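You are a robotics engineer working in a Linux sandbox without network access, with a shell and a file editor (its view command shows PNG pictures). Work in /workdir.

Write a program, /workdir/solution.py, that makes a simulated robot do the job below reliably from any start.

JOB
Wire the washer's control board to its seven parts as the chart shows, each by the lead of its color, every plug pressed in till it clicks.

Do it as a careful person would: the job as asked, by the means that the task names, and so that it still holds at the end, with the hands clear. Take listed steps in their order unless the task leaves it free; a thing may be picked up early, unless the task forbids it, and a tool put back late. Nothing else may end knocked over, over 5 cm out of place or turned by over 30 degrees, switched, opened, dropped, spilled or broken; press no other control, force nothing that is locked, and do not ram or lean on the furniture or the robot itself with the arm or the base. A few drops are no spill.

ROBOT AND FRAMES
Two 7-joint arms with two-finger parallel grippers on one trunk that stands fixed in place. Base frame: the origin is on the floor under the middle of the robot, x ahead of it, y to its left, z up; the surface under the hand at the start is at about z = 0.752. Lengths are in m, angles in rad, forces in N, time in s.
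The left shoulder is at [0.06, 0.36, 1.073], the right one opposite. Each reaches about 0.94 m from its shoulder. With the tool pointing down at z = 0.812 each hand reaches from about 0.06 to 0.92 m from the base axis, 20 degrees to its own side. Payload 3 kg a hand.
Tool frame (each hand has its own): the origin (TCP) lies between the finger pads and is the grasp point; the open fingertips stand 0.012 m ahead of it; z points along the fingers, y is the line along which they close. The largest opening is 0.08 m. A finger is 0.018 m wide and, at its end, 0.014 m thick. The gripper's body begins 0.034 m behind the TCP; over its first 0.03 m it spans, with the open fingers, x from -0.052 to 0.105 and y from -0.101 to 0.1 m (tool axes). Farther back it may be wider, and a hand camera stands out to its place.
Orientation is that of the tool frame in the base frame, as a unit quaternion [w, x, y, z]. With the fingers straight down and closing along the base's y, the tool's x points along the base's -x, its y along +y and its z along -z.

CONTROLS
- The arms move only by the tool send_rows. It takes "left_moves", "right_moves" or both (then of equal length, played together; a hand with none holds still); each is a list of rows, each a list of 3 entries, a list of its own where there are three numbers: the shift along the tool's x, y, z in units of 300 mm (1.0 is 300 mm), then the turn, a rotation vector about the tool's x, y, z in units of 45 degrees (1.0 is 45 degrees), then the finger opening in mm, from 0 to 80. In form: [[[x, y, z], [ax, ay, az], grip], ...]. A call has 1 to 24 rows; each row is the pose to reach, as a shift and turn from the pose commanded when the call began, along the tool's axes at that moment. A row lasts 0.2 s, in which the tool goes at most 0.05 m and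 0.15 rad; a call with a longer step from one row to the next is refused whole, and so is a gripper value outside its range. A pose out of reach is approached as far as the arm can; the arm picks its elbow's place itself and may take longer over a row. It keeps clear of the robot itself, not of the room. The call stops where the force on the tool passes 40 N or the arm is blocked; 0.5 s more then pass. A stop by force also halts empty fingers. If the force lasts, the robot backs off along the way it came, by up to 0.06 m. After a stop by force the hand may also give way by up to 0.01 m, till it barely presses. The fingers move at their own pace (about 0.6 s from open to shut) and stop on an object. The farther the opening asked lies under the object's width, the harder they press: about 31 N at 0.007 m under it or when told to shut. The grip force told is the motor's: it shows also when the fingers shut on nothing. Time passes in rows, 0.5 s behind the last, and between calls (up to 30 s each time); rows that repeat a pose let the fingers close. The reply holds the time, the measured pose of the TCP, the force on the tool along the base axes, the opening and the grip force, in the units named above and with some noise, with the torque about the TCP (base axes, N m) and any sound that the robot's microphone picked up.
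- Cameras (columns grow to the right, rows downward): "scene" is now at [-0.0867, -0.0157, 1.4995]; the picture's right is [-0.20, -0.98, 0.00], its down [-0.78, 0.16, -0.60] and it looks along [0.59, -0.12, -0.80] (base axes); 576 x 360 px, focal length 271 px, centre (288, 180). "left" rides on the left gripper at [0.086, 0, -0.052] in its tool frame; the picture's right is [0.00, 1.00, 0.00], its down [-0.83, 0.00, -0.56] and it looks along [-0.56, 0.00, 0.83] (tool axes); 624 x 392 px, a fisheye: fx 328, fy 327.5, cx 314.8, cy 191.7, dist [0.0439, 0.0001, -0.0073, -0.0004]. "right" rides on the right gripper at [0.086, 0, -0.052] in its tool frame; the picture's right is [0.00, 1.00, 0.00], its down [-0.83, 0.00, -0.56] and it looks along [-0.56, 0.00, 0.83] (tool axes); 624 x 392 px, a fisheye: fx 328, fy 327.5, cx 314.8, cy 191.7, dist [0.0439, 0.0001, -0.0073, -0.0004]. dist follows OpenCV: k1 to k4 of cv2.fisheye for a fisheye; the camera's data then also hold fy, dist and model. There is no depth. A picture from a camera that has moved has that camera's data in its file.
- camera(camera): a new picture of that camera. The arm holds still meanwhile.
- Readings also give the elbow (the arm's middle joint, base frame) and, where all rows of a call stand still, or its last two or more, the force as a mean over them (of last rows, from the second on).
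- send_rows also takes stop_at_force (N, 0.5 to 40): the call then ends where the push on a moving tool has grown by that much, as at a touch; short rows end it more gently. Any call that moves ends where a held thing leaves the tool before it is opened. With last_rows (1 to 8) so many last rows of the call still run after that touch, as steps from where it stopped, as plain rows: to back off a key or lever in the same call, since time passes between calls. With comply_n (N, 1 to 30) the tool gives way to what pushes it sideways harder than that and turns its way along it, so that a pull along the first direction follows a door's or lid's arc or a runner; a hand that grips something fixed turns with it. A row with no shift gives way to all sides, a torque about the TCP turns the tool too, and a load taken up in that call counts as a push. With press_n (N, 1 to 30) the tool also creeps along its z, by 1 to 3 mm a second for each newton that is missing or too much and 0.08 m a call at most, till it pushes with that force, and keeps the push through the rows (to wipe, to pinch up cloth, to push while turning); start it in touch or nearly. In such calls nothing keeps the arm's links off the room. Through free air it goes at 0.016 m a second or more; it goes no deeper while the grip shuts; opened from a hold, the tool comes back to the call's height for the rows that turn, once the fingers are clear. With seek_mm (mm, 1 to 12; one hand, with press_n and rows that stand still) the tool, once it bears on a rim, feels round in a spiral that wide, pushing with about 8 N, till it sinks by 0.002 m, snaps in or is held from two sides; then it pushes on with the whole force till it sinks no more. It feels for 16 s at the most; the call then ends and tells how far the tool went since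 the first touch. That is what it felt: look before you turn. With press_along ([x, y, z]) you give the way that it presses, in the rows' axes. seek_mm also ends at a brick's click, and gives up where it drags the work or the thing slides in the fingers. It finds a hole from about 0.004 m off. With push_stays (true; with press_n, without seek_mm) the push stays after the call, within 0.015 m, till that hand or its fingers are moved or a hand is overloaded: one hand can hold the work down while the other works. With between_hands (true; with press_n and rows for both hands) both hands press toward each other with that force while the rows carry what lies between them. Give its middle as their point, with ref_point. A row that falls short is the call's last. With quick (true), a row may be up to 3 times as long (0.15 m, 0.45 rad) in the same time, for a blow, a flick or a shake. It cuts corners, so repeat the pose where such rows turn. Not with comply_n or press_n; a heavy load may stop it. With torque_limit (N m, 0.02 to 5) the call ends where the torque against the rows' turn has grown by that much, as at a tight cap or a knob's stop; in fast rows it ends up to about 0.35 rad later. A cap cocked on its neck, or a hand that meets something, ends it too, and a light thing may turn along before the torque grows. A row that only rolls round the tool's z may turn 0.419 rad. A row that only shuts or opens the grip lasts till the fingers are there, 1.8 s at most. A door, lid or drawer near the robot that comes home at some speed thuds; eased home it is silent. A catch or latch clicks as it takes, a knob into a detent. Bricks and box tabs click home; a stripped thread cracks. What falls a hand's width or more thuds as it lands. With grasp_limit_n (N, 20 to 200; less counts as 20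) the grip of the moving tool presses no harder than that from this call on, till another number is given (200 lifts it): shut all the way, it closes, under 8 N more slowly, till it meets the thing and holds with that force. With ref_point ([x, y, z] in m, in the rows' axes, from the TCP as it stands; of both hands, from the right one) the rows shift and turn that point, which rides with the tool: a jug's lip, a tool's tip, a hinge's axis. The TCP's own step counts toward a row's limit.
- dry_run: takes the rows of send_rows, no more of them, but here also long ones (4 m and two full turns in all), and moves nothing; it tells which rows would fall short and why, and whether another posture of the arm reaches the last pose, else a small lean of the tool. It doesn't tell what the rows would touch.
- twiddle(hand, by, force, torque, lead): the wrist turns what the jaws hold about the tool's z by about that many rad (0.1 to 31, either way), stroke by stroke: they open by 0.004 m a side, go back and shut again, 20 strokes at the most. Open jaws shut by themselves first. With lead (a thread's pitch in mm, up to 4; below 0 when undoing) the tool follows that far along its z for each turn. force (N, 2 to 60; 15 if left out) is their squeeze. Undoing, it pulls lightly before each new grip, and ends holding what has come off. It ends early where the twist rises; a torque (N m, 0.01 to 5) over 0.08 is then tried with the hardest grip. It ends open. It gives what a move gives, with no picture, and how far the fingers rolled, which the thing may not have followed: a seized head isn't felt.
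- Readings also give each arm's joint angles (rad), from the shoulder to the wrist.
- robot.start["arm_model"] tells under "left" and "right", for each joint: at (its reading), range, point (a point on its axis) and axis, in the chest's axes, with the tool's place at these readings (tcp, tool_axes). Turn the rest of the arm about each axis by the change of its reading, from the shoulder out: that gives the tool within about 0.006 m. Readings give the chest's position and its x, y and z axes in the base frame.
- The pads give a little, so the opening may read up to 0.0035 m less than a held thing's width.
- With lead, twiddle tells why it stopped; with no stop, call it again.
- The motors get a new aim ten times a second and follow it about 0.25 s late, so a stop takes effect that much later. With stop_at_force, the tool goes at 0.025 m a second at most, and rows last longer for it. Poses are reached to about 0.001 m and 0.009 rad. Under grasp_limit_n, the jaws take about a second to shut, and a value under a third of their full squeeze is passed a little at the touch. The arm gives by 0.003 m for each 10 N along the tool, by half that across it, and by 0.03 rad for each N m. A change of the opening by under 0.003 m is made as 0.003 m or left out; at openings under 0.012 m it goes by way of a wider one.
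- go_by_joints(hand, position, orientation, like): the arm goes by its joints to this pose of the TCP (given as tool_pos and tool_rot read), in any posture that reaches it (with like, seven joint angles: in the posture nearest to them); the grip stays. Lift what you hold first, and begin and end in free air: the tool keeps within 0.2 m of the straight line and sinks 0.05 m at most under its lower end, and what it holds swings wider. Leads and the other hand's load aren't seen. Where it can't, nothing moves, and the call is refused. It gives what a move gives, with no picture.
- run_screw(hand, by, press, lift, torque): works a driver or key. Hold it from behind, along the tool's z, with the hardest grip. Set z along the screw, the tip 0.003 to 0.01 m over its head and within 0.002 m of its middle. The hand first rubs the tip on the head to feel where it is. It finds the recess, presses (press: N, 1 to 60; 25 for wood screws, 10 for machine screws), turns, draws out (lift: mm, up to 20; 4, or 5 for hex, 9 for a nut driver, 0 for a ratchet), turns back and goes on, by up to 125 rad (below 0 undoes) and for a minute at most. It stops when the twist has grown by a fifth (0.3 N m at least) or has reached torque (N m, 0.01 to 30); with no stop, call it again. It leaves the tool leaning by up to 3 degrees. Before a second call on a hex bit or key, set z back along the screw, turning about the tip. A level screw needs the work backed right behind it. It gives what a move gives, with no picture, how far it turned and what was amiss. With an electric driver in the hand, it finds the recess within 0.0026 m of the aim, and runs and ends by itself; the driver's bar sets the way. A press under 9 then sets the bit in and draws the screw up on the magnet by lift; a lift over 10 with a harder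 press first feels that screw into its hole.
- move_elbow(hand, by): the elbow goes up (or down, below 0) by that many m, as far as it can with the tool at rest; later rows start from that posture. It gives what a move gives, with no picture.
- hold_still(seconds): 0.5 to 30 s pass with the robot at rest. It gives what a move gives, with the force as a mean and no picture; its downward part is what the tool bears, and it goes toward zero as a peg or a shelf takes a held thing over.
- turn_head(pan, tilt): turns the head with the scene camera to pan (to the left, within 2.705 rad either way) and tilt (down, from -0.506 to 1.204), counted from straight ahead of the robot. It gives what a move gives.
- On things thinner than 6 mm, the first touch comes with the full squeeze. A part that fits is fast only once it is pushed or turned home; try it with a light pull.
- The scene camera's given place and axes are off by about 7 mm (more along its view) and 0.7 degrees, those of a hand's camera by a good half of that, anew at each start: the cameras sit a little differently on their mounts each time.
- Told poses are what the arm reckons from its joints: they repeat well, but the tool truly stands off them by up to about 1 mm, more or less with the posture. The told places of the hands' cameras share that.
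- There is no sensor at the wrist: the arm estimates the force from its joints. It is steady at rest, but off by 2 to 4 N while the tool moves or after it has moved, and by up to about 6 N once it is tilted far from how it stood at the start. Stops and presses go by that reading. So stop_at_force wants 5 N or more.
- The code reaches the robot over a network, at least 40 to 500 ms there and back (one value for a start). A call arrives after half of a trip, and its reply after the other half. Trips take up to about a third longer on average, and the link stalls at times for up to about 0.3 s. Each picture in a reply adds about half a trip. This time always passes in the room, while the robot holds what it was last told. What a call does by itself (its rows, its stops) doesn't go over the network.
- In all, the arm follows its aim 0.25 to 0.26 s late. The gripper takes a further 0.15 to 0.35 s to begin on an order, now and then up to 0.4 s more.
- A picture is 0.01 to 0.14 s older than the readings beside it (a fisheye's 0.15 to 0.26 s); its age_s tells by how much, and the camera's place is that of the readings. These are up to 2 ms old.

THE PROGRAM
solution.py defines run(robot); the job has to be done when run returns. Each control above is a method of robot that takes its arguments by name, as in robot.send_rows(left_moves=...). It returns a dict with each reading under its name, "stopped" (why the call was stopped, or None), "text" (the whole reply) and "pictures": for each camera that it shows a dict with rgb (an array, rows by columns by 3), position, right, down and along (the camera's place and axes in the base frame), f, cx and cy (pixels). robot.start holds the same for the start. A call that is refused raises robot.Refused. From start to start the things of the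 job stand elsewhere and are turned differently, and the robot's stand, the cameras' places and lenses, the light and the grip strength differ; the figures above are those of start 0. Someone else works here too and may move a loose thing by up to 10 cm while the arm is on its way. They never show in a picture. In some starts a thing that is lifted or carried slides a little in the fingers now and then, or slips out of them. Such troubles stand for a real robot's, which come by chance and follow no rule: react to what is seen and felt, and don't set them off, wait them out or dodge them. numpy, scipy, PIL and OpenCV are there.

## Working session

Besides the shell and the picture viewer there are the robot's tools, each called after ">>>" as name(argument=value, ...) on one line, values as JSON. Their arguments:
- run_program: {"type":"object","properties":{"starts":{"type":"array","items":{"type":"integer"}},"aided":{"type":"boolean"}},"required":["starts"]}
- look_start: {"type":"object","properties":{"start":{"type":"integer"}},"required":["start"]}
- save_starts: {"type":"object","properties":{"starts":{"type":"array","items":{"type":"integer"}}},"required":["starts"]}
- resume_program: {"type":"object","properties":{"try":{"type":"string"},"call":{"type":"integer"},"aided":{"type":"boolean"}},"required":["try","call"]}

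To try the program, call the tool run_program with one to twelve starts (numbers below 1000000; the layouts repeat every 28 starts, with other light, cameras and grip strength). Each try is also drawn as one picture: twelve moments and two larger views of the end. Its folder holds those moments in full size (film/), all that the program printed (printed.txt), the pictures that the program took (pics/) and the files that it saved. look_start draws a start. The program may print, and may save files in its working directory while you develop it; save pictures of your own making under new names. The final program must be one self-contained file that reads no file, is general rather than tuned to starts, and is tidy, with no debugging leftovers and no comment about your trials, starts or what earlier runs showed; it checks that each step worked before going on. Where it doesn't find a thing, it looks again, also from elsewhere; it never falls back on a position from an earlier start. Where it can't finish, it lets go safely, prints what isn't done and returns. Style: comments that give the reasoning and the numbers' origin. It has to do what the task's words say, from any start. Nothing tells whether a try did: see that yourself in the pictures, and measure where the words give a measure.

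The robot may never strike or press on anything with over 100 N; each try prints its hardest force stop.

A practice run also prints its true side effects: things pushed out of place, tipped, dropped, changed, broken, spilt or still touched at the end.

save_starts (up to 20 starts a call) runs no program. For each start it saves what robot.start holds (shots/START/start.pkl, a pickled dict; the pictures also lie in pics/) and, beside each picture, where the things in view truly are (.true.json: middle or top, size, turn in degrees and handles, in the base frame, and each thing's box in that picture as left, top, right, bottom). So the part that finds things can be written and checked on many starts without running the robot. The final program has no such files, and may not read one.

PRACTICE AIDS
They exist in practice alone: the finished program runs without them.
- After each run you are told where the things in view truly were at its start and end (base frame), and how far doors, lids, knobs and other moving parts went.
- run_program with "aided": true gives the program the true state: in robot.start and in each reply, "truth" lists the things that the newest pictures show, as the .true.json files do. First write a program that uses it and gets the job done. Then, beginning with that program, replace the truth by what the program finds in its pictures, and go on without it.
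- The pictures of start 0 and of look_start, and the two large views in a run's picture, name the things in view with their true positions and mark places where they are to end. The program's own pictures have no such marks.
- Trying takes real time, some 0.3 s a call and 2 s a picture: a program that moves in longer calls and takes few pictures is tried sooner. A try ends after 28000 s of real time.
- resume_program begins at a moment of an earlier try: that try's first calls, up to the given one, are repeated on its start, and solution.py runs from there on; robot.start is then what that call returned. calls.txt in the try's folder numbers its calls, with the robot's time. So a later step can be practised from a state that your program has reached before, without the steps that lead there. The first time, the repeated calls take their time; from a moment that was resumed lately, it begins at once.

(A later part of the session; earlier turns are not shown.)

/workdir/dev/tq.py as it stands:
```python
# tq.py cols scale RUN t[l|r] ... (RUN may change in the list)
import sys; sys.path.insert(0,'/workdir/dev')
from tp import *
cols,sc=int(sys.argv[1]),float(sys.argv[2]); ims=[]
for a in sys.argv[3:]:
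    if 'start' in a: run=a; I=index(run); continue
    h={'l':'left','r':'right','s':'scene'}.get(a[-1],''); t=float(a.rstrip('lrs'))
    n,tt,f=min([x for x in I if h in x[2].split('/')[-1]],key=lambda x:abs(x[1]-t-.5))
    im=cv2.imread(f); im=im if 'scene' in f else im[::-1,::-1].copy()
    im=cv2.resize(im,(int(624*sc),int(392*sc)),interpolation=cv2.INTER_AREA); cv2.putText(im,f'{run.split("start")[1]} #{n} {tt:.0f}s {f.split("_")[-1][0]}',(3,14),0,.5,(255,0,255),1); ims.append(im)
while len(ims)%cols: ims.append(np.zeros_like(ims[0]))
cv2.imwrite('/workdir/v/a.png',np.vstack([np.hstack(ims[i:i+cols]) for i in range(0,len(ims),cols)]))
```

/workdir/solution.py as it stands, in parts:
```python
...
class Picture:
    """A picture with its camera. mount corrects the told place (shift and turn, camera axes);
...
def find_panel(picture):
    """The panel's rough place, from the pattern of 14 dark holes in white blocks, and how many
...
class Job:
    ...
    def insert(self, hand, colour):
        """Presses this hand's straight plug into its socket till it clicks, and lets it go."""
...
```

```bash
cd /workdir && cat src/40_plug.py; python3 -m pyflakes solution.py 2>&1 | head
```

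```text
# ---------------------------------------------------------------------------- plugs

class Pose:
    """A place and axes in space; or many of them, stacked along the first index."""

    def __init__(self, place, axes):
        self.place, self.axes = np.asarray(place, float), np.asarray(axes, float)

    def __matmul__(self, inner):
        return Pose(self.place + (self.axes @ inner.place[..., None])[..., 0], self.axes @ inner.axes)

    def inverse(self):
        return Pose(-self.place @ self.axes, self.axes.T)

    def point(self, local):
        return self.place + np.asarray(local, float) @ self.axes.T

    def shifted(self, by):
        return Pose(self.place + by, self.axes)

    def first(self):
        return Pose(self.place[0], self.axes[0])


def plug_edges():
    """Points along the coloured edges of a plug, as arrays: the point, the normals of the two
    faces that meet there, the radius of the rounding and the length that the point stands for."""
    rows, rounding = [], 0.0008
    half, middle = np.array([BODY, BODY, BODY_LENGTH]) / 2 - rounding, -Z * BODY_LENGTH / 2
    for a, b, along in ((X, Y, Z), (Y, Z, X), (Z, X, Y)):
        for n, m in ((a, b), (a, -b), (-a, b), (-a, -b)):
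            rows += [(middle + (n + m + along * t) * half, n, m, rounding, along @ half / 2)
                     for t in (-0.8, -0.3, 0.3, 0.8)]
    for n, m in ((X, Y), (X, -Y), (-X, Y), (-X, -Y)):       # the boot, and the cable's straight start
        rows += [(-Z * (BODY_LENGTH + back), n, m, radius, 0.004)
                 for back, radius in ((0.002, 0.003), (0.006, 0.0025), (0.011, 0.0017))]
    return [np.array(column) for column in zip(*rows)]


EDGES = plug_edges()


def outline_score(views, plugs, width):
    """For each of many plug poses: how well its outline has the colour inside and not outside,
    from 0 to 1. views are pairs of a picture and its likeness; width is the tolerance in m."""
    points, n, m, radius, length = EDGES
    total = 0.0
    for picture, like in views:
        sight = ((picture.place - plugs.place)[:, None] @ plugs.axes) - points
        k, e = np.nonzero(((sight * n).sum(-1) > 0) != ((sight * m).sum(-1) > 0))      # on the outline
        distance = np.linalg.norm(sight[k, e], axis=-1)
        out = np.cross(np.cross(n, m)[e], sight[k, e]) / distance[:, None]
        weight = np.linalg.norm(out, axis=-1) * length[e]
        out = unit(out * np.sign((out * (n + m)[e]).sum(-1, keepdims=True)))
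        # Under 1.5 pixels the lens's blur decides, not the tolerance.
        step = np.maximum(width, 1.5 * distance / picture.focal[0])
        offsets = radius[e, None] + np.array([-1, -0.4, 0.4, 1]) * step[:, None]
        offsets = np.where(radius[e, None] > 0.001, np.maximum(offsets, 0), offsets)   # stay within the thin boot
        local = points[e, None] + offsets[..., None] * out[:, None]
        probes = plugs.place[k, None] + local @ plugs.axes[k].transpose(0, 2, 1)
        contrast = picture.at(probes, like) @ [0.5, 0.5, -0.5, -0.5]
        total = total + np.bincount(k, weight * contrast) / np.bincount(k, weight)
    return total / len(views)


def fit_plug(views, poses, start, spread, trust=0.0):
    """The best of the poses(parameters) near start, as (pose, score, parameters). With trust,
    parameters one spread from the start have to score that much better."""
    def score(values, done):
        penalty = trust * np.square((values - start) / spread).sum(-1)
        return outline_score(views, poses(values), 0.005 * 0.16 ** done) - penalty

    best = search(score, start, spread, 14, 150)[None]
    return poses(best).first(), outline_score(views, poses(best), 0.003)[0], best[0]


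def loose(values):
    """Plugs in any pose, by the body's middle, the roll and the lean (about x and y) from nose down."""
    axes = turn(np.insert(values[:, 4:], 2, 0, 1)) @ turn(values[:, 3:4] * Z) @ attitude(0, 0)
    return Pose(values[:, :3] + axes[..., 2] * BODY_LENGTH / 2, axes)


def gripped(values):
    """Plugs between the pads, in the tool frame: x and z of the front face, and the slant."""
    return Pose(np.insert(values[:, :2], 1, 0, 1), turn(values[:, 2:] * Y))


LOOSE_SPREAD = np.array([0.003, 0.003, 0.003, 0.3, 0.15, 0.15])


def loose_plug(views, places):
    """The plug whose body shows in all views near one of these places, as fit_plug gives it."""
    def blobs(picture, like):
        size = int(0.014 * picture.focal[0] / np.linalg.norm(places.mean(0) - picture.place))
        return picture.at(places, cv2.blur(like, (size, size)) - 0.7 * cv2.blur(like, (3 * size, 3 * size)))

    middle = places[np.min([blobs(*view) for view in views], 0).argmax()]
    # A body's outline is much alike from several sides, so the fit starts from all round.
    headings = rad(np.arange(0, 360, 45))
    leans = [(0, 0)] + [(lean * np.cos(a), lean * np.sin(a)) for lean in (0.75, 1.45) for a in headings]
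    fits = [fit_plug(views, loose, np.r_[middle, roll, lean], LOOSE_SPREAD) for lean in leans for roll in rad([0, 45])]
    return max(fits, key=lambda fit: fit[1] - (fit[0].axes[2, 2] > 0))      # a hanging nose does not point up


def lying_plugs(picture, colour, panel, xs, ys):
    """The plugs of this colour that lie within the grid xs, ys (1 mm apart), best first."""
    like, grid = likeness(picture, colour), level_grid(xs, ys, panel.table + 0.01)
    seen = picture.at(grid, like) * picture.shows(grid)
    # A body fills a 13 mm square, which no cable does, and leaves most of a 41 mm square free.
    blobs = cv2.blur(seen, (13, 13)) - np.maximum(cv2.blur(seen, (41, 41)) - 0.3, 0) * 2
    found = []
    for _ in range(6):
        i, j = np.unravel_index(blobs.argmax(), blobs.shape)
        if blobs[i, j] < 0.55:
            break
        near = np.s_[max(i - 14, 0):i + 15, max(j - 14, 0):j + 15]
        x, y, _ = np.average(grid[near].reshape(-1, 3), 0, np.maximum(blobs[near] - 0.5, 0).ravel())
        blobs[near] = 0
        headings = np.array([[x, y, a] for a in rad(np.arange(0, 360, 10))])
        start = headings[outline_score([(picture, like)], panel.lying(headings), 0.004).argmax()]
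        fits = [fit_plug([(picture, like)], panel.lying, start + [0, 0, flip], [0.002, 0.002, 0.15])
                for flip in (0, np.pi)]
        _, score, values = max(fits, key=lambda fit: fit[1])
        if score > 0.45 and all(np.linalg.norm(values[:2] - other[:2]) > 0.012 for _, other in found):
            found.append((score, values))
    return [values for _, values in sorted(found, key=lambda plug: -plug[0])]


def tangles(picture, colour, panel, ends, others):
    """How badly lifting each of a lead's lying plugs would drag the other leads along.

    0: nothing lies on this lead. 1: from this end, the cable passes over another before it dives
    under one, so lifting undoes half of their clasp. 2: it dives first, and would wind the other
    round itself. A cable that dives shows as two pieces in the picture."""
    step, corner = 0.0005, np.mean([end[:2] for end in ends], 0) - 0.2
    grid = level_grid(corner[0] + step * np.arange(800), corner[1] + step * np.arange(800), panel.table + 0.003)

    def pieces(of):
        mask = (picture.at(grid, cable_likeness(picture, of)) > 0.4) & picture.shows(grid)
        _, labels, stats, _ = cv2.connectedComponentsWithStats(np.uint8(mask))
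        return labels * (stats[labels, cv2.CC_STAT_AREA] > 200)     # under 14 mm of cable is noise

    labels = pieces(colour)
    own = [labels[i - 8:i + 8, j - 8:j + 8].max()
           for i, j in (np.clip((end[:2] - corner) / step, 8, 792).astype(int) for end in ends)]
    if len(own) == 2 and own[0] == own[1] > 0:
        return [0, 0]
    theirs = [pieces(other) for other in others]
    beside = [cv2.dilate(np.uint8(labels == piece), np.ones((7, 7))) > 0 for piece in own]
    return [1 if any(len(set(other[near]) - {0}) > 1 for other in theirs) else 2 for near in beside]


def strands(picture, colour):
    """An image that is 1 on cables of this colour, but not within a finger's breadth of their plugs.
    Seen from 0.3 m, a pixel is a millimetre: a cable is 4 wide and a plug 16."""
    like = cable_likeness(picture, colour)
    plugs = cv2.erode(likeness(picture, colour), np.ones((9, 9)))
    return cv2.morphologyEx(like, cv2.MORPH_TOPHAT, np.ones((9, 9))) * (cv2.dilate(plugs, np.ones((41, 41))) < 0.5)


def hangs_from(plug, pictures, colour):
    """Whether a cable of this colour hangs over the plug: then it shows at all heights just under it."""
    span = np.arange(-0.04, 0.04, 0.002)
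    points = plug.place + np.array([level_grid(span, span, z) for z in np.arange(-0.07, 0, 0.005)])
    seen = np.min([p.at(points, strands(p, colour)) for p in pictures], 0) > 0.5
    return seen.any((1, 2)).mean() > 0.7


def cable_points(pictures, bare, panel, colour):
    """Points in space at which all the pictures show a cable of this colour. The panel has lettering
    and parts in the leads' colours; its bare pictures from the same places rule them out."""
    thin = [strands(picture, colour) for picture in pictures]
    pixels = np.argwhere(thin[0] > 0.5)[:, ::-1]
    points = np.concatenate([pictures[0].at_height(pixels, z) for z in panel.origin[2] + np.arange(0, 0.11, 0.0015)])
    if len(points) == 0:
        return points
    seen = np.min([p.at(points, t) * p.shows(points) for p, t in zip(pictures, thin)], 0) > 0.5
    fixed = np.max([p.at(points, cv2.dilate(cable_likeness(p, colour), np.ones((5, 5)))) for p in bare], 0) > 0.25
    u, v, _ = panel.local(points).T
    return points[seen & (~fixed | (abs(v) > 0.24) | (u < -0.065))]


def lying_cable(pictures, panel, colour):
    """The same for the table beside the plate. With the height known, one of the pictures may show
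    the cable only faintly, as it does from afar."""
    grid = level_grid(np.arange(-0.15, 0.28, 0.001), np.arange(-0.6, 0.6, 0.001), 0.002)
    points = panel.world(grid[abs(grid[..., 1]) > 0.24])
    if colour == "black":           # shadows look black too, and reach 8 mm from the other leads
        for p in pictures:
            coloured = np.max([cable_likeness(p, other) for other in COLOURS if other != colour], 0)
            points = points[p.at(points, cv2.dilate(cv2.blur(coloured, (3, 3)), np.ones((17, 17)))) < 0.5]
    seen = np.sort([p.at(points, strands(p, colour)) * p.shows(points) for p in pictures], 0)
    return points[(seen[0] > 0.05) & (seen[1] > 0.4)]
python3.13: No module named pyflakes
```

>>> run_program(starts=[3048,3049,3050,3051,3036,3041,3024,3025,3026,3027,3028,3029])

```text
start 3048: the program ran to its end; ended at 1824 s after 1083 calls; force stops 0; side effects: none; picture: runs/039_start3048/film.png
truly, at the start (base frame, m): yellow lead middle [0.5, 0.259, 0.743]; yellow plug middle [0.478, 0.158, 0.748], turned -90.0 degrees; yellow plug middle [0.52, 0.158, 0.748], turned -88.0 degrees; red lead middle [0.481, -0.528, 0.743]; red plug middle [0.459, -0.426, 0.748], turned -92.0 degrees; red plug middle [0.501, -0.426, 0.748], turned -93.0 degrees; purple lead middle [0.293, -0.499, 0.743]; purple plug middle [0.316, -0.398, 0.748], turned -113.0 degrees; purple plug middle [0.355, -0.416, 0.748], turned -111.0 degrees; blue lead middle [0.335, 0.237, 0.743]; blue plug middle [0.309, 0.137, 0.748], turned -96.0 degrees; blue plug middle [0.351, 0.134, 0.748], turned -92.0 degrees; green lead middle [0.719, 0.191, 0.743]; green plug middle [0.662, 0.105, 0.748], turned -111.0 degrees; green plug middle [0.7, 0.089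, 0.748], turned -115.0 degrees; orange lead middle [0.41, 0.269, 0.743]
truly, at the end (base frame, m): yellow lead middle [0.465, 0.013, 0.823]; yellow plug middle [0.405, -0.066, 0.784], turned -180.0 degrees; yellow plug middle [0.56, 0.036, 0.804], turned 0.0 degrees; red lead middle [0.502, -0.099, 0.824]; red plug middle [0.405, -0.108, 0.784], turned 0.0 degrees; red plug middle [0.56, -0.026, 0.804], turned -180.0 degrees; purple lead middle [0.467, -0.093, 0.833]; purple plug middle [0.405, -0.024, 0.784], turned 0.0 degrees; purple plug middle [0.56, -0.088, 0.804], turned 179.0 degrees; blue lead middle [0.493, -0.21, 0.821]; blue plug middle [0.56, -0.15, 0.804], turned 0.0 degrees; blue plug middle [0.405, -0.192, 0.784], turned 180.0 degrees; green lead middle [0.475, -0.222, 0.806]; green plug middle [0.405, -0.276, 0.784], turned -180.0 degrees; green plug middle [0.56, -0.212, 0.804], turned 0.0 degrees; orange lead middle [0.465, -0.237, 0.819]
All seven leads are plugged in.
Steps that failed on the way: 8. Plugs that slipped from the fingers: 0. Bumps and snags: 0.

start 3049: the program ran to its end; ended at 1286 s after 790 calls; force stops 0; side effects: none; picture: runs/039_start3049/film.png
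truly, at the start (base frame, m): yellow lead middle [0.554, 0.388, 0.743]; yellow plug middle [0.528, 0.288, 0.748], turned -92.0 degrees; yellow plug middle [0.57, 0.286, 0.748], turned -90.0 degrees; red lead middle [0.558, -0.4, 0.743]; red plug middle [0.51, -0.308, 0.748], turned -77.0 degrees; red plug middle [0.551, -0.297, 0.748], turned -78.0 degrees; purple lead middle [0.447, -0.372, 0.743]; purple plug middle [0.423, -0.271, 0.748], turned -89.0 degrees; purple plug middle [0.465, -0.27, 0.748], turned -85.0 degrees; blue lead middle [0.34, 0.366, 0.743]; blue plug middle [0.347, 0.263, 0.748], turned -78.0 degrees; blue plug middle [0.388, 0.274, 0.748], turned -74.0 degrees; green lead middle [0.69, 0.407, 0.743]; green plug middle [0.643, 0.315, 0.748], turned -104.0 degrees; green plug middle [0.684, 0.304, 0.748], turned -108.0 degrees; orange lead middle [0.479, 0.39, 0.743]
truly, at the end (base frame, m): yellow lead middle [0.517, 0.165, 0.814]; yellow plug middle [0.455, 0.084, 0.784], turned -180.0 degrees; yellow plug middle [0.61, 0.186, 0.804], turned 0.0 degrees; red lead middle [0.555, 0.054, 0.821]; red plug middle [0.455, 0.042, 0.784], turned 0.0 degrees; red plug middle [0.61, 0.124, 0.804], turned -180.0 degrees; purple lead middle [0.548, 0.13, 0.828]; purple plug middle [0.61, 0.062, 0.804], turned 180.0 degrees; purple plug middle [0.455, 0.126, 0.784], turned 0.0 degrees; blue lead middle [0.525, 0.01, 0.808]; blue plug middle [0.455, -0.042, 0.784], turned 180.0 degrees; blue plug middle [0.61, 0.0, 0.804], turned 0.0 degrees; green lead middle [0.549, -0.13, 0.815]; green plug middle [0.61, -0.062, 0.804], turned 0.0 degrees; green plug middle [0.455, -0.126, 0.784], turned 179.0 degrees; orange lead middle [0.552, -0.041, 0.805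]
All seven leads are plugged in.
Steps that failed on the way: 0. Plugs that slipped from the fingers: 0. Bumps and snags: 0.

start 3050: the program ran to its end; ended at 1450 s after 842 calls; force stops 0; side effects: none; picture: runs/039_start3050/film.png
truly, at the start (base frame, m): yellow lead middle [0.647, 0.417, 0.743]; yellow plug middle [0.63, 0.315, 0.748], turned -87.0 degrees; yellow plug middle [0.672, 0.316, 0.748], turned -85.0 degrees; red lead middle [0.565, -0.395, 0.743]; red plug middle [0.582, -0.292, 0.748], turned -114.0 degrees; red plug middle [0.622, -0.308, 0.748], turned -115.0 degrees; purple lead middle [0.508, -0.373, 0.743]; purple plug middle [0.49, -0.27, 0.748], turned -92.0 degrees; purple plug middle [0.532, -0.272, 0.748], turned -89.0 degrees; blue lead middle [0.455, 0.394, 0.743]; blue plug middle [0.439, 0.292, 0.748], turned -90.0 degrees; blue plug middle [0.481, 0.294, 0.748], turned -87.0 degrees; green lead middle [0.805, 0.365, 0.743]; green plug middle [0.81, 0.261, 0.748], turned -74.0 degrees; green plug middle [0.851, 0.272, 0.748], turned -78.0 degrees; orange lead middle [0.577, 0.403, 0.743]
truly, at the end (base frame, m): yellow lead middle [0.649, 0.108, 0.808]; yellow plug middle [0.71, 0.186, 0.804], turned 0.0 degrees; yellow plug middle [0.555, 0.084, 0.784], turned 180.0 degrees; red lead middle [0.645, 0.06, 0.798]; red plug middle [0.555, 0.042, 0.784], turned 0.0 degrees; red plug middle [0.71, 0.124, 0.804], turned -179.0 degrees; purple lead middle [0.629, 0.06, 0.812]; purple plug middle [0.555, 0.126, 0.784], turned 0.0 degrees; purple plug middle [0.71, 0.062, 0.804], turned -180.0 degrees; blue lead middle [0.646, -0.059, 0.823]; blue plug middle [0.71, 0.0, 0.804], turned 0.0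 degrees; blue plug middle [0.555, -0.042, 0.784], turned 180.0 degrees; green lead middle [0.644, -0.073, 0.798]; green plug middle [0.555, -0.126, 0.784], turned -180.0 degrees; green plug middle [0.71, -0.062, 0.804], turned 0.0 degrees; orange lead middle [0.619, -0.081, 0.814]
All seven leads are plugged in.
Steps that failed on the way: 3. Plugs that slipped from the fingers: 2. Bumps and snags: 0.

start 3051: the program ran to its end; ended at 1587 s after 820 calls; force stops 0; side effects: none; picture: runs/039_start3051/film.png
truly, at the start (base frame, m): yellow lead middle [0.499, 0.233, 0.743]; yellow plug middle [0.496, 0.129, 0.748], turned -80.0 degrees; yellow plug middle [0.537, 0.137, 0.748], turned -78.0 degrees; red lead middle [0.465, -0.538, 0.743]; red plug middle [0.46, -0.434, 0.748], turned -102.0 degrees; red plug middle [0.501, -0.441, 0.748], turned -103.0 degrees; purple lead middle [0.328, -0.514, 0.743]; purple plug middle [0.318, -0.41, 0.748], turned -97.0 degrees; purple plug middle [0.36, -0.415, 0.748], turned -93.0 degrees; blue lead middle [0.372, 0.242, 0.744]; blue plug middle [0.322, 0.15, 0.748], turned -179.0 degrees; blue plug middle [0.362, 0.14, 0.748], turned -153.0 degrees; green lead middle [0.682, 0.21, 0.743]; green plug middle [0.616, 0.13, 0.748], turned -117.0 degrees; green plug middle [0.653, 0.11, 0.748], turned -121.0 degrees; orange lead middle [0.423, 0.221, 0.744]
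truly, at the end (base frame, m): yellow lead middle [0.497, -0.041, 0.805]; yellow plug middle [0.56, 0.036, 0.804], turned 0.0 degrees; yellow plug middle [0.405, -0.066, 0.784], turned -180.0 degrees; red lead middle [0.473, -0.034, 0.808]; red plug middle [0.56, -0.026, 0.804], turned 180.0 degrees; red plug middle [0.405, -0.108, 0.784], turned 0.0 degrees; purple lead middle [0.469, -0.091, 0.821]; purple plug middle [0.405, -0.024, 0.784], turned 0.0 degrees; purple plug middle [0.56, -0.088, 0.804], turned -180.0 degrees; blue lead middle [0.479, -0.133, 0.811]; blue plug middle [0.405, -0.192, 0.784], turned -180.0 degrees; blue plug middle [0.56, -0.15, 0.804], turned 0.0 degrees; green lead middle [0.477, -0.213, 0.801]; green plug middle [0.405, -0.276, 0.784], turned -180.0 degrees; green plug middle [0.56, -0.212, 0.804], turned 0.0 degrees; orange lead middle [0.499, -0.186, 0.818]
All seven leads are plugged in.
Steps that failed on the way: 1. Plugs that slipped from the fingers: 0. Bumps and snags: 0.

start 3036: the program ran to its end; ended at 1425 s after 848 calls; force stops 0; side effects: none; picture: runs/039_start3036/film.png
truly, at the start (base frame, m): yellow lead middle [0.662, 0.325, 0.744]; yellow plug middle [0.635, 0.229, 0.748], turned -74.0 degrees; yellow plug middle [0.677, 0.219, 0.748], turned -52.0 degrees; red lead middle [0.654, -0.475, 0.745]; red plug middle [0.583, -0.397, 0.748], turned -58.0 degrees; red plug middle [0.62, -0.379, 0.748], turned -63.0 degrees; purple lead middle [0.491, -0.483, 0.743]; purple plug middle [0.459, -0.384, 0.748], turned -84.0 degrees; purple plug middle [0.501, -0.38, 0.748], turned -81.0 degrees; blue lead middle [0.467, 0.281, 0.743]; blue plug middle [0.438, 0.182, 0.748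], turned -98.0 degrees; blue plug middle [0.479, 0.178, 0.748], turned -94.0 degrees; green lead middle [0.7, 0.335, 0.744]; green plug middle [0.721, 0.233, 0.748], turned -69.0 degrees; green plug middle [0.753, 0.247, 0.748], turned -52.0 degrees; orange lead middle [0.548, 0.292, 0.743]
truly, at the end (base frame, m): yellow lead middle [0.651, 0.006, 0.812]; yellow plug middle [0.71, 0.086, 0.804], turned 1.0 degrees; yellow plug middle [0.555, -0.016, 0.784], turned -180.0 degrees; red lead middle [0.65, -0.044, 0.805]; red plug middle [0.555, -0.058, 0.784], turned 0.0 degrees; red plug middle [0.71, 0.024, 0.804], turned -180.0 degrees; purple lead middle [0.621, -0.042, 0.822]; purple plug middle [0.555, 0.026, 0.784], turned 0.0 degrees; purple plug middle [0.71, -0.038, 0.804], turned -180.0 degrees; blue lead middle [0.642, -0.155, 0.807]; blue plug middle [0.71, -0.1, 0.804], turned 0.0 degrees; blue plug middle [0.555, -0.142, 0.784], turned 180.0 degrees; green lead middle [0.626, -0.161, 0.81]; green plug middle [0.555, -0.226, 0.784], turned 180.0 degrees; green plug middle [0.71, -0.162, 0.804], turned 0.0 degrees; orange lead middle [0.623, -0.182, 0.804]
All seven leads are plugged in.
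Steps that failed on the way: 1. Plugs that slipped from the fingers: 1. Bumps and snags: 0.

start 3041: the program ran to its end; ended at 1745 s after 1068 calls; force stops 0; side effects: none; picture: runs/039_start3041/film.png
truly, at the start (base frame, m): yellow lead middle [0.572, 0.305, 0.744]; yellow plug middle [0.543, 0.205, 0.748], turned -71.0 degrees; yellow plug middle [0.586, 0.203, 0.748], turned -95.0 degrees; red lead middle [0.497, -0.516, 0.744]; red plug middle [0.508, -0.414, 0.748], turned -107.0 degrees; red plug middle [0.547, -0.423, 0.748], turned -127.0 degrees; purple lead middle [0.443, -0.489, 0.744]; purple plug middle [0.401, -0.393, 0.748], turned 133.0 degrees; purple plug middle [0.442, -0.385, 0.748], turned -170.0 degrees; blue lead middle [0.377, 0.272, 0.743]; blue plug middle [0.368, 0.169, 0.748], turned -86.0 degrees; blue plug middle [0.41, 0.174, 0.748], turned -83.0 degrees; green lead middle [0.611, 0.288, 0.744]; green plug middle [0.634, 0.186, 0.748], turned -116.0 degrees; green plug middle [0.671, 0.204, 0.748], turned -147.0 degrees; orange lead middle [0.477, 0.304, 0.743]
truly, at the end (base frame, m): yellow lead middle [0.517, 0.063, 0.812]; yellow plug middle [0.455, -0.016, 0.784], turned -179.0 degrees; yellow plug middle [0.61, 0.086, 0.804], turned 0.0 degrees; red lead middle [0.512, -0.012, 0.826]; red plug middle [0.455, -0.058, 0.784], turned 180.0 degrees; red plug middle [0.61, 0.024, 0.804], turned 0.0 degrees; purple lead middle [0.541, 0.031, 0.816]; purple plug middle [0.61, -0.038, 0.804], turned 180.0 degrees; purple plug middle [0.455, 0.026, 0.784], turned 0.0 degrees; blue lead middle [0.541, -0.156, 0.807]; blue plug middle [0.61, -0.1, 0.804], turned 1.0 degrees; blue plug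 middle [0.455, -0.142, 0.784], turned 180.0 degrees; green lead middle [0.528, -0.161, 0.805]; green plug middle [0.455, -0.226, 0.784], turned 180.0 degrees; green plug middle [0.61, -0.162, 0.804], turned 0.0 degrees; orange lead middle [0.517, -0.183, 0.81]
All seven leads are plugged in.
Steps that failed on the way: 5. Plugs that slipped from the fingers: 0. Bumps and snags: 0.

start 3024: the program ran to its end; ended at 1679 s after 930 calls; force stops 0; side effects: none; picture: runs/039_start3024/film.png
truly, at the start (base frame, m): yellow lead middle [0.547, 0.31, 0.745]; yellow plug middle [0.547, 0.206, 0.748], turned -78.0 degrees; yellow plug middle [0.586, 0.215, 0.748], turned -138.0 degrees; red lead middle [0.578, -0.47, 0.743]; red plug middle [0.507, -0.392, 0.748], turned -65.0 degrees; red plug middle [0.544, -0.373, 0.748], turned -66.0 degrees; purple lead middle [0.377, -0.509, 0.743]; purple plug middle [0.342, -0.411, 0.748], turned -82.0 degrees; purple plug middle [0.383, -0.405, 0.748], turned -79.0 degrees; blue lead middle [0.355, 0.284, 0.743]; blue plug middle [0.365, 0.181, 0.748], turned -75.0 degrees; blue plug middle [0.405, 0.193, 0.748], turned -72.0 degrees; green lead middle [0.725, 0.278, 0.743]; green plug middle [0.656, 0.2, 0.748], turned -119.0 degrees; green plug middle [0.692, 0.179, 0.748], turned -123.0 degrees; orange lead middle [0.521, 0.31, 0.744]
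truly, at the end (base frame, m): yellow lead middle [0.55, 0.006, 0.813]; yellow plug middle [0.61, 0.086, 0.804], turned 0.0 degrees; yellow plug middle [0.455, -0.016, 0.784], turned 180.0 degrees; red lead middle [0.55, -0.044, 0.805]; red plug middle [0.455, -0.058, 0.784], turned 0.0 degrees; red plug middle [0.61, 0.024, 0.804], turned -180.0 degrees; purple lead middle [0.52, -0.043, 0.823]; purple plug middle [0.455, 0.026, 0.784], turned 0.0 degrees; purple plug middle [0.61, -0.038, 0.804], turned -179.0 degrees; blue lead middle [0.544, -0.16, 0.818]; blue plug middle [0.61, -0.1, 0.804], turned 0.0 degrees; blue plug middle [0.455, -0.142, 0.784], turned 180.0 degrees; green lead middle [0.548, -0.231, 0.817]; green plug middle [0.61, -0.162, 0.804], turned 1.0 degrees; green plug middle [0.455, -0.226, 0.784], turned 180.0 degrees; orange lead middle [0.553, -0.135, 0.835]
All seven leads are plugged in.
Steps that failed on the way: 2. Plugs that slipped from the fingers: 0. Bumps and snags: 0.

start 3025: the program ran to its end; ended at 1266 s after 760 calls; force stops 0; side effects: none; picture: runs/039_start3025/film.png
truly, at the start (base frame, m): yellow lead middle [0.674, 0.418, 0.743]; yellow plug middle [0.63, 0.324, 0.748], turned -103.0 degrees; yellow plug middle [0.671, 0.315, 0.748], turned -101.0 degrees; red lead middle [0.541, -0.405, 0.745]; red plug middle [0.575, -0.307, 0.748], turned -123.0 degrees; red plug middle [0.612, -0.329, 0.748], turned -119.0 degrees; purple lead middle [0.545, -0.396, 0.744]; purple plug middle [0.478, -0.318, 0.748], turned -64.0 degrees; purple plug middle [0.516, -0.295, 0.748], turned 118.0 degrees; blue lead middle [0.516, 0.375, 0.743]; blue plug middle [0.462, 0.287, 0.748], turned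 -112.0 degrees; blue plug middle [0.501, 0.272, 0.748], turned -109.0 degrees; green lead middle [0.863, 0.367, 0.743]; green plug middle [0.803, 0.282, 0.748], turned -112.0 degrees; green plug middle [0.842, 0.265, 0.748], turned -116.0 degrees; orange lead middle [0.592, 0.371, 0.743]
truly, at the end (base frame, m): yellow lead middle [0.617, 0.163, 0.811]; yellow plug middle [0.555, 0.084, 0.784], turned -180.0 degrees; yellow plug middle [0.71, 0.186, 0.804], turned 0.0 degrees; red lead middle [0.649, 0.057, 0.8]; red plug middle [0.555, 0.042, 0.784], turned 0.0 degrees; red plug middle [0.71, 0.124, 0.804], turned -180.0 degrees; purple lead middle [0.645, 0.118, 0.8]; purple plug middle [0.555, 0.126, 0.784], turned 180.0 degrees; purple plug middle [0.71, 0.062, 0.804], turned 0.0 degrees; blue lead middle [0.642, -0.057, 0.81]; blue plug middle [0.71, 0.0, 0.804], turned 0.0 degrees; blue plug middle [0.555, -0.042, 0.784], turned 180.0 degrees; green lead middle [0.628, -0.062, 0.807]; green plug middle [0.555, -0.126, 0.784], turned -180.0 degrees; green plug middle [0.71, -0.062, 0.804], turned 0.0 degrees; orange lead middle [0.612, -0.086, 0.819]
All seven leads are plugged in.
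Steps that failed on the way: 0. Plugs that slipped from the fingers: 0. Bumps and snags: 0.

start 3026: the program ran to its end; ended at 37 s after 23 calls; force stops 0; side effects: none; picture: runs/039_start3026/film.png
truly, at the start (base frame, m): yellow lead middle [0.604, 0.376, 0.743]; yellow plug middle [0.573, 0.277, 0.748], turned -95.0 degrees; yellow plug middle [0.615, 0.273, 0.748], turned -93.0 degrees; red lead middle [0.602, -0.466, 0.744]; red plug middle [0.546, -0.378, 0.748], turned -28.0 degrees; red plug middle [0.586, -0.364, 0.748], turned -69.0 degrees; purple lead middle [0.376, -0.392, 0.743]; purple plug middle [0.4, -0.291, 0.748], turned -115.0 degrees; purple plug middle [0.438, -0.309, 0.748], turned -84.0 degrees; blue lead middle [0.445, 0.348, 0.744]; blue plug middle [0.396, 0.261, 0.748], turned -113.0 degrees; blue plug middle [0.433, 0.241, 0.748], turned -106.0 degrees; green lead middle [0.768, 0.325, 0.743]; green plug middle [0.721, 0.233, 0.748], turned -104.0 degrees; green plug middle [0.761, 0.222, 0.748], turned -108.0 degrees; orange lead middle [0.474, 0.338, 0.744]
truly, at the end (base frame, m): yellow lead middle [0.604, 0.376, 0.743]; yellow plug middle [0.573, 0.277, 0.748], turned -95.0 degrees; yellow plug middle [0.615, 0.273, 0.748], turned -93.0 degrees; red lead middle [0.602, -0.466, 0.744]; red plug middle [0.546, -0.378, 0.748], turned -28.0 degrees; red plug middle [0.586, -0.364, 0.748], turned -69.0 degrees; purple lead middle [0.376, -0.392, 0.743]; purple plug middle [0.4, -0.291, 0.748], turned -115.0 degrees; purple plug middle [0.438, -0.309, 0.748], turned -84.0 degrees; blue lead middle [0.445, 0.348, 0.744]; blue plug middle [0.396, 0.261, 0.748], turned -113.0 degrees; blue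 plug middle [0.433, 0.241, 0.748], turned -106.0 degrees; green lead middle [0.768, 0.325, 0.743]; green plug middle [0.721, 0.233, 0.748], turned -104.0 degrees; green plug middle [0.761, 0.222, 0.748], turned -108.0 degrees; orange lead middle [0.474, 0.338, 0.744]
Stopped: the panel was not found
Not done: no lead is plugged in.
Steps that failed on the way: 0. Plugs that slipped from the fingers: 0. Bumps and snags: 0.

start 3027: the program ran to its end; ended at 1477 s after 806 calls; force stops 0; side effects: none; picture: runs/039_start3027/film.png
truly, at the start (base frame, m): yellow lead middle [0.501, 0.349, 0.744]; yellow plug middle [0.483, 0.244, 0.748], turned 166.0 degrees; yellow plug middle [0.52, 0.25, 0.748], turned -120.0 degrees; red lead middle [0.466, -0.429, 0.743]; red plug middle [0.424, -0.334, 0.748], turned -80.0 degrees; red plug middle [0.465, -0.325, 0.748], turned -81.0 degrees; purple lead middle [0.336, -0.434, 0.743]; purple plug middle [0.331, -0.331, 0.748], turned -99.0 degrees; purple plug middle [0.372, -0.337, 0.748], turned -96.0 degrees; blue lead middle [0.281, 0.331, 0.743]; blue plug middle [0.293, 0.228, 0.748], turned -80.0 degrees; blue plug middle [0.333, 0.241, 0.748], turned -73.0 degrees; green lead middle [0.556, 0.341, 0.744]; green plug middle [0.571, 0.238, 0.748], turned -56.0 degrees; green plug middle [0.61, 0.253, 0.748], turned -30.0 degrees; orange lead middle [0.435, 0.347, 0.743]
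truly, at the end (base frame, m): yellow lead middle [0.501, 0.052, 0.824]; yellow plug middle [0.56, 0.136, 0.804], turned 0.0 degrees; yellow plug middle [0.405, 0.034, 0.784], turned 0.0 degrees; red lead middle [0.501, 0.001, 0.81]; red plug middle [0.405, -0.008, 0.784], turned 0.0 degrees; red plug middle [0.56, 0.073, 0.804], turned 180.0 degrees; purple lead middle [0.497, 0.081, 0.83]; purple plug middle [0.56, 0.012, 0.804], turned 180.0 degrees; purple plug middle [0.405, 0.076, 0.784], turned 0.0 degrees; blue lead middle [0.493, -0.107, 0.808]; blue plug middle [0.56, -0.05, 0.804], turned 0.0 degrees; blue plug middle [0.405, -0.092, 0.784], turned 179.0 degrees; green lead middle [0.478, -0.112, 0.805]; green plug middle [0.405, -0.176, 0.784], turned -180.0 degrees; green plug middle [0.56, -0.112, 0.804], turned 0.0 degrees; orange lead middle [0.501, -0.09, 0.811]
All seven leads are plugged in.
Steps that failed on the way: 0. Plugs that slipped from the fingers: 0. Bumps and snags: 0.

start 3028: the program ran to its end; ended at 2284 s after 1099 calls; force stops 1, the hardest at 40 N; side effects: none; picture: runs/039_start3028/film.png
truly, at the start (base frame, m): yellow lead middle [0.461, 0.43, 0.743]; yellow plug middle [0.442, 0.328, 0.748], turned -88.0 degrees; yellow plug middle [0.484, 0.329, 0.748], turned -86.0 degrees; red lead middle [0.39, -0.33, 0.743]; red plug middle [0.386, -0.226, 0.748], turned -101.0 degrees; red plug middle [0.427, -0.232, 0.748], turned -103.0 degrees; purple lead middle [0.309, -0.33, 0.743]; purple plug middle [0.295, -0.228, 0.748], turned -94.0 degrees; purple plug middle [0.337, -0.23, 0.748], turned -91.0 degrees; blue lead middle [0.324, 0.434, 0.744]; blue plug middle [0.265, 0.35,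 0.748], turned -146.0 degrees; blue plug middle [0.303, 0.332, 0.748], turned -129.0 degrees; green lead middle [0.58, 0.415, 0.743]; green plug middle [0.532, 0.323, 0.748], turned -104.0 degrees; green plug middle [0.573, 0.311, 0.748], turned -108.0 degrees; orange lead middle [0.367, 0.438, 0.744]
truly, at the end (base frame, m): yellow lead middle [0.421, 0.209, 0.804]; yellow plug middle [0.355, 0.134, 0.784], turned 180.0 degrees; yellow plug middle [0.51, 0.236, 0.804], turned 0.0 degrees; red lead middle [0.426, 0.161, 0.804]; red plug middle [0.51, 0.174, 0.804], turned -180.0 degrees; red plug middle [0.355, 0.092, 0.784], turned 1.0 degrees; purple lead middle [0.447, 0.183, 0.825]; purple plug middle [0.51, 0.112, 0.804], turned -180.0 degrees; purple plug middle [0.355, 0.176, 0.784], turned 0.0 degrees; blue lead middle [0.425, 0.066, 0.81]; blue plug middle [0.355, 0.008, 0.784], turned -180.0 degrees; blue plug middle [0.51, 0.05, 0.804], turned 0.0 degrees; green lead middle [0.449, -0.08, 0.813]; green plug middle [0.51, -0.012, 0.804], turned 0.0 degrees; green plug middle [0.355, -0.076, 0.784], turned 180.0 degrees; orange lead middle [0.417, -0.033, 0.815]
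All seven leads are plugged in.
Steps that failed on the way: 5. Plugs that slipped from the fingers: 0. Bumps and snags: 1.

start 3029: the program ran to its end; ended at 1359 s after 766 calls; force stops 0; side effects: none; picture: runs/039_start3029/film.png
truly, at the start (base frame, m): yellow lead middle [0.602, 0.398, 0.743]; yellow plug middle [0.537, 0.317, 0.748], turned -117.0 degrees; yellow plug middle [0.574, 0.298, 0.748], turned -115.0 degrees; red lead middle [0.461, -0.37, 0.743]; red plug middle [0.489, -0.27, 0.748], turned -120.0 degrees; red plug middle [0.526, -0.289, 0.748], turned -121.0 degrees; purple lead middle [0.358, -0.408, 0.743]; purple plug middle [0.36, -0.304, 0.748], turned -103.0 degrees; purple plug middle [0.401, -0.313, 0.748], turned -100.0 degrees; blue lead middle [0.391, 0.365, 0.743]; blue plug middle [0.371, 0.263, 0.748], turned -92.0 degrees; blue plug middle [0.413, 0.263, 0.748], turned -89.0 degrees; green lead middle [0.72, 0.33, 0.743]; green plug middle [0.722, 0.226, 0.748], turned -76.0 degrees; green plug middle [0.762, 0.236, 0.748], turned -80.0 degrees; orange lead middle [0.467, 0.377, 0.743]
truly, at the end (base frame, m): yellow lead middle [0.55, 0.107, 0.811]; yellow plug middle [0.61, 0.186, 0.804], turned 1.0 degrees; yellow plug middle [0.455, 0.084, 0.784], turned 180.0 degrees; red lead middle [0.548, 0.056, 0.804]; red plug middle [0.455, 0.042, 0.784], turned 0.0 degrees; red plug middle [0.61, 0.124, 0.804], turned -180.0 degrees; purple lead middle [0.546, 0.132, 0.83]; purple plug middle [0.61, 0.062, 0.804], turned -180.0 degrees; purple plug middle [0.455, 0.126, 0.784], turned 0.0 degrees; blue lead middle [0.543, -0.058, 0.808]; blue plug middle [0.61, 0.0, 0.804], turned 0.0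 degrees; blue plug middle [0.455, -0.042, 0.784], turned 180.0 degrees; green lead middle [0.548, -0.131, 0.817]; green plug middle [0.61, -0.062, 0.804], turned 0.0 degrees; green plug middle [0.455, -0.126, 0.784], turned 180.0 degrees; orange lead middle [0.553, -0.04, 0.809]
All seven leads are plugged in.
Steps that failed on the way: 0. Plugs that slipped from the fingers: 0. Bumps and snags: 0.
```

```bash
cd /workdir; cp solution.py keep/solution039.py; cp -r src keep/src039; cat dev/ends.py; python3 dev/tp.py 039_start3026 0 100 4 0.7
```

```text
# ends.py RUN: the last left-hand picture of each start
import sys,glob,cv2,numpy as np
ims=[]
for d in sorted(glob.glob(f'/workdir/runs/{sys.argv[1]}_start*')):
    im=cv2.imread(sorted(glob.glob(d+'/pics/*_right.png'),key=lambda f:(len(f),f))[-1])[::-1,::-1][70:370,20:520].copy()
    cv2.putText(im,d.split('start')[1],(3,16),0,.6,(255,0,255),2); ims.append(im)
while len(ims)%3: ims.append(np.zeros_like(ims[0]))
cv2.imwrite('/workdir/v/a.png',np.vstack([np.hstack(ims[i:i+3]) for i in range(0,len(ims),3)]))
6 8.9 007_scene [-0.08  0.    1.5 ] | 8 12.7 009_left [0.48 0.02 1.13] | 10 15.1 012_left [0.41 0.   1.13] | 13 19.7 015_left [0.41 0.2  1.13] | 15 23.6 018_left [ 0.41 -0.2   1.13] | 17 27.1 021_left [0.58 0.02 1.13] | 21 32.9 026_left [0.61 0.2  1.13] | 23 36.7 028_left [ 0.5  -0.11  1.13] | Traceback (most recent call last):
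  File "/workdir/dev/tp.py", line 16, in <module>
    cv2.imwrite('/workdir/v/a.png',np.vstack([np.hstack(ims[i:i+cols]) for i in range(0,len(ims),cols)]))
                                              ~~~~~~~~~^^^^^^^^^^^^^^^
    return _nx.concatenate(arrs, 1, dtype=dtype, casting=casting)
           ~~~~~~~~~~~~~~~^^^^^^^^^^^^^^^^^^^^^^^^^^^^^^^^^^^^^^^
ValueError: all the input array dimensions except for the concatenation axis must match exactly, but along dimension 0, the array at index 0 has size 252 and the array at index 1 has size 274
```

View /workdir/v/a.png

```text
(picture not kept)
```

```bash
cd /workdir && python3 dev/ends.py 039 && mv v/a.png v/b.png; python3 dev/tq.py 3 1.0 039_start3026 8s 12l 15l 19l 27l 039_start3025 12l; ls dev; cat > /tmp/f.py <<'EOF'
import sys,glob,json,numpy as np
sys.path.insert(0,'/workdir')
from solution import *
from PIL import Image
def load(f):
    d=json.load(open(f[:-3]+'json')); d['rgb']=np.array(Image.open(f).convert('RGB')); return d
for f in sorted(glob.glob('/workdir/runs/039_start3026/pics/*.png')):
    p,h=find_panel(Picture(load(f))); print(f[-14:],p.values.round(3),round(float(h),1))
EOF
python3 /tmp/f.py
```

```text
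base.py
cache9.py
cal0.npy
cal9.pkl
cam.py
debug.py
e1.py
e10.py
e11.py
e12.py
e13.py
e14.py
e15.py
e16.py
e17.py
e18.py
e19.py
e2.py
e20.py
e21.py
e3.py
e4.py
e5.py
e6.py
e7.py
e8.py
e9.py
ed.py
ends.py
fits.py
ikfit.py
leads.pkl
mk.sh
mock.py
mont.py
off.py
pics.py
reach.py
rebuild.py
res.py
runs.py
s15.py
state_034_start2016.pkl
state_034_start2017.pkl
state_034_start2028.pkl
state_034_start2033.pkl
state_034_start2036.pkl
t1.py
t10.py
t11.py
t12.py
t13.py
t14.py
t15.py
t16.py
t17.py
t18.py
t19.py
t2.py
t20.py
t21.py
t22.py
t23.py
t24.py
t25.py
t3.py
t30.py
t31.py
t32.py
t33.py
t34.py
t35.py
t4.py
t40.py
t41.py
t42.py
t43.py
t44.py
t45.py
t46.npy
t46.py
t47.py
t47_new.txt
t47_old.txt
t48.py
t49.py
t5.py
t6.py
t7.py
t8.py
t9.py
t_fetch.py
t_fetch2.py
t_fetch3.py
t_fetch4.py
tp.py
tq.py
tr.sh
s/000_left.png [ 0.514 -0.038  0.74   0.   ] 8.3
/000_right.png [ 0.512 -0.042  0.74  -0.017] 14.0
/000_scene.png [ 0.506 -0.038  0.74   0.017] 14.0
/007_scene.png [ 0.506 -0.036  0.74   0.017] 13.8
s/009_left.png [ 0.508 -0.044  0.74   0.   ] 10.7
s/012_left.png [ 0.506 -0.046  0.74  -0.017] 9.2
s/015_left.png [ 0.504 -0.038  0.74   0.   ] 7.6
s/018_left.png [ 0.506 -0.052  0.74   0.   ] 9.4
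s/021_left.png [ 0.512 -0.044  0.74   0.   ] 10.8
s/026_left.png [ 0.514 -0.16   0.74   0.017] 7.3
s/028_left.png [ 0.51 -0.05  0.74  0.  ] 10.8
```

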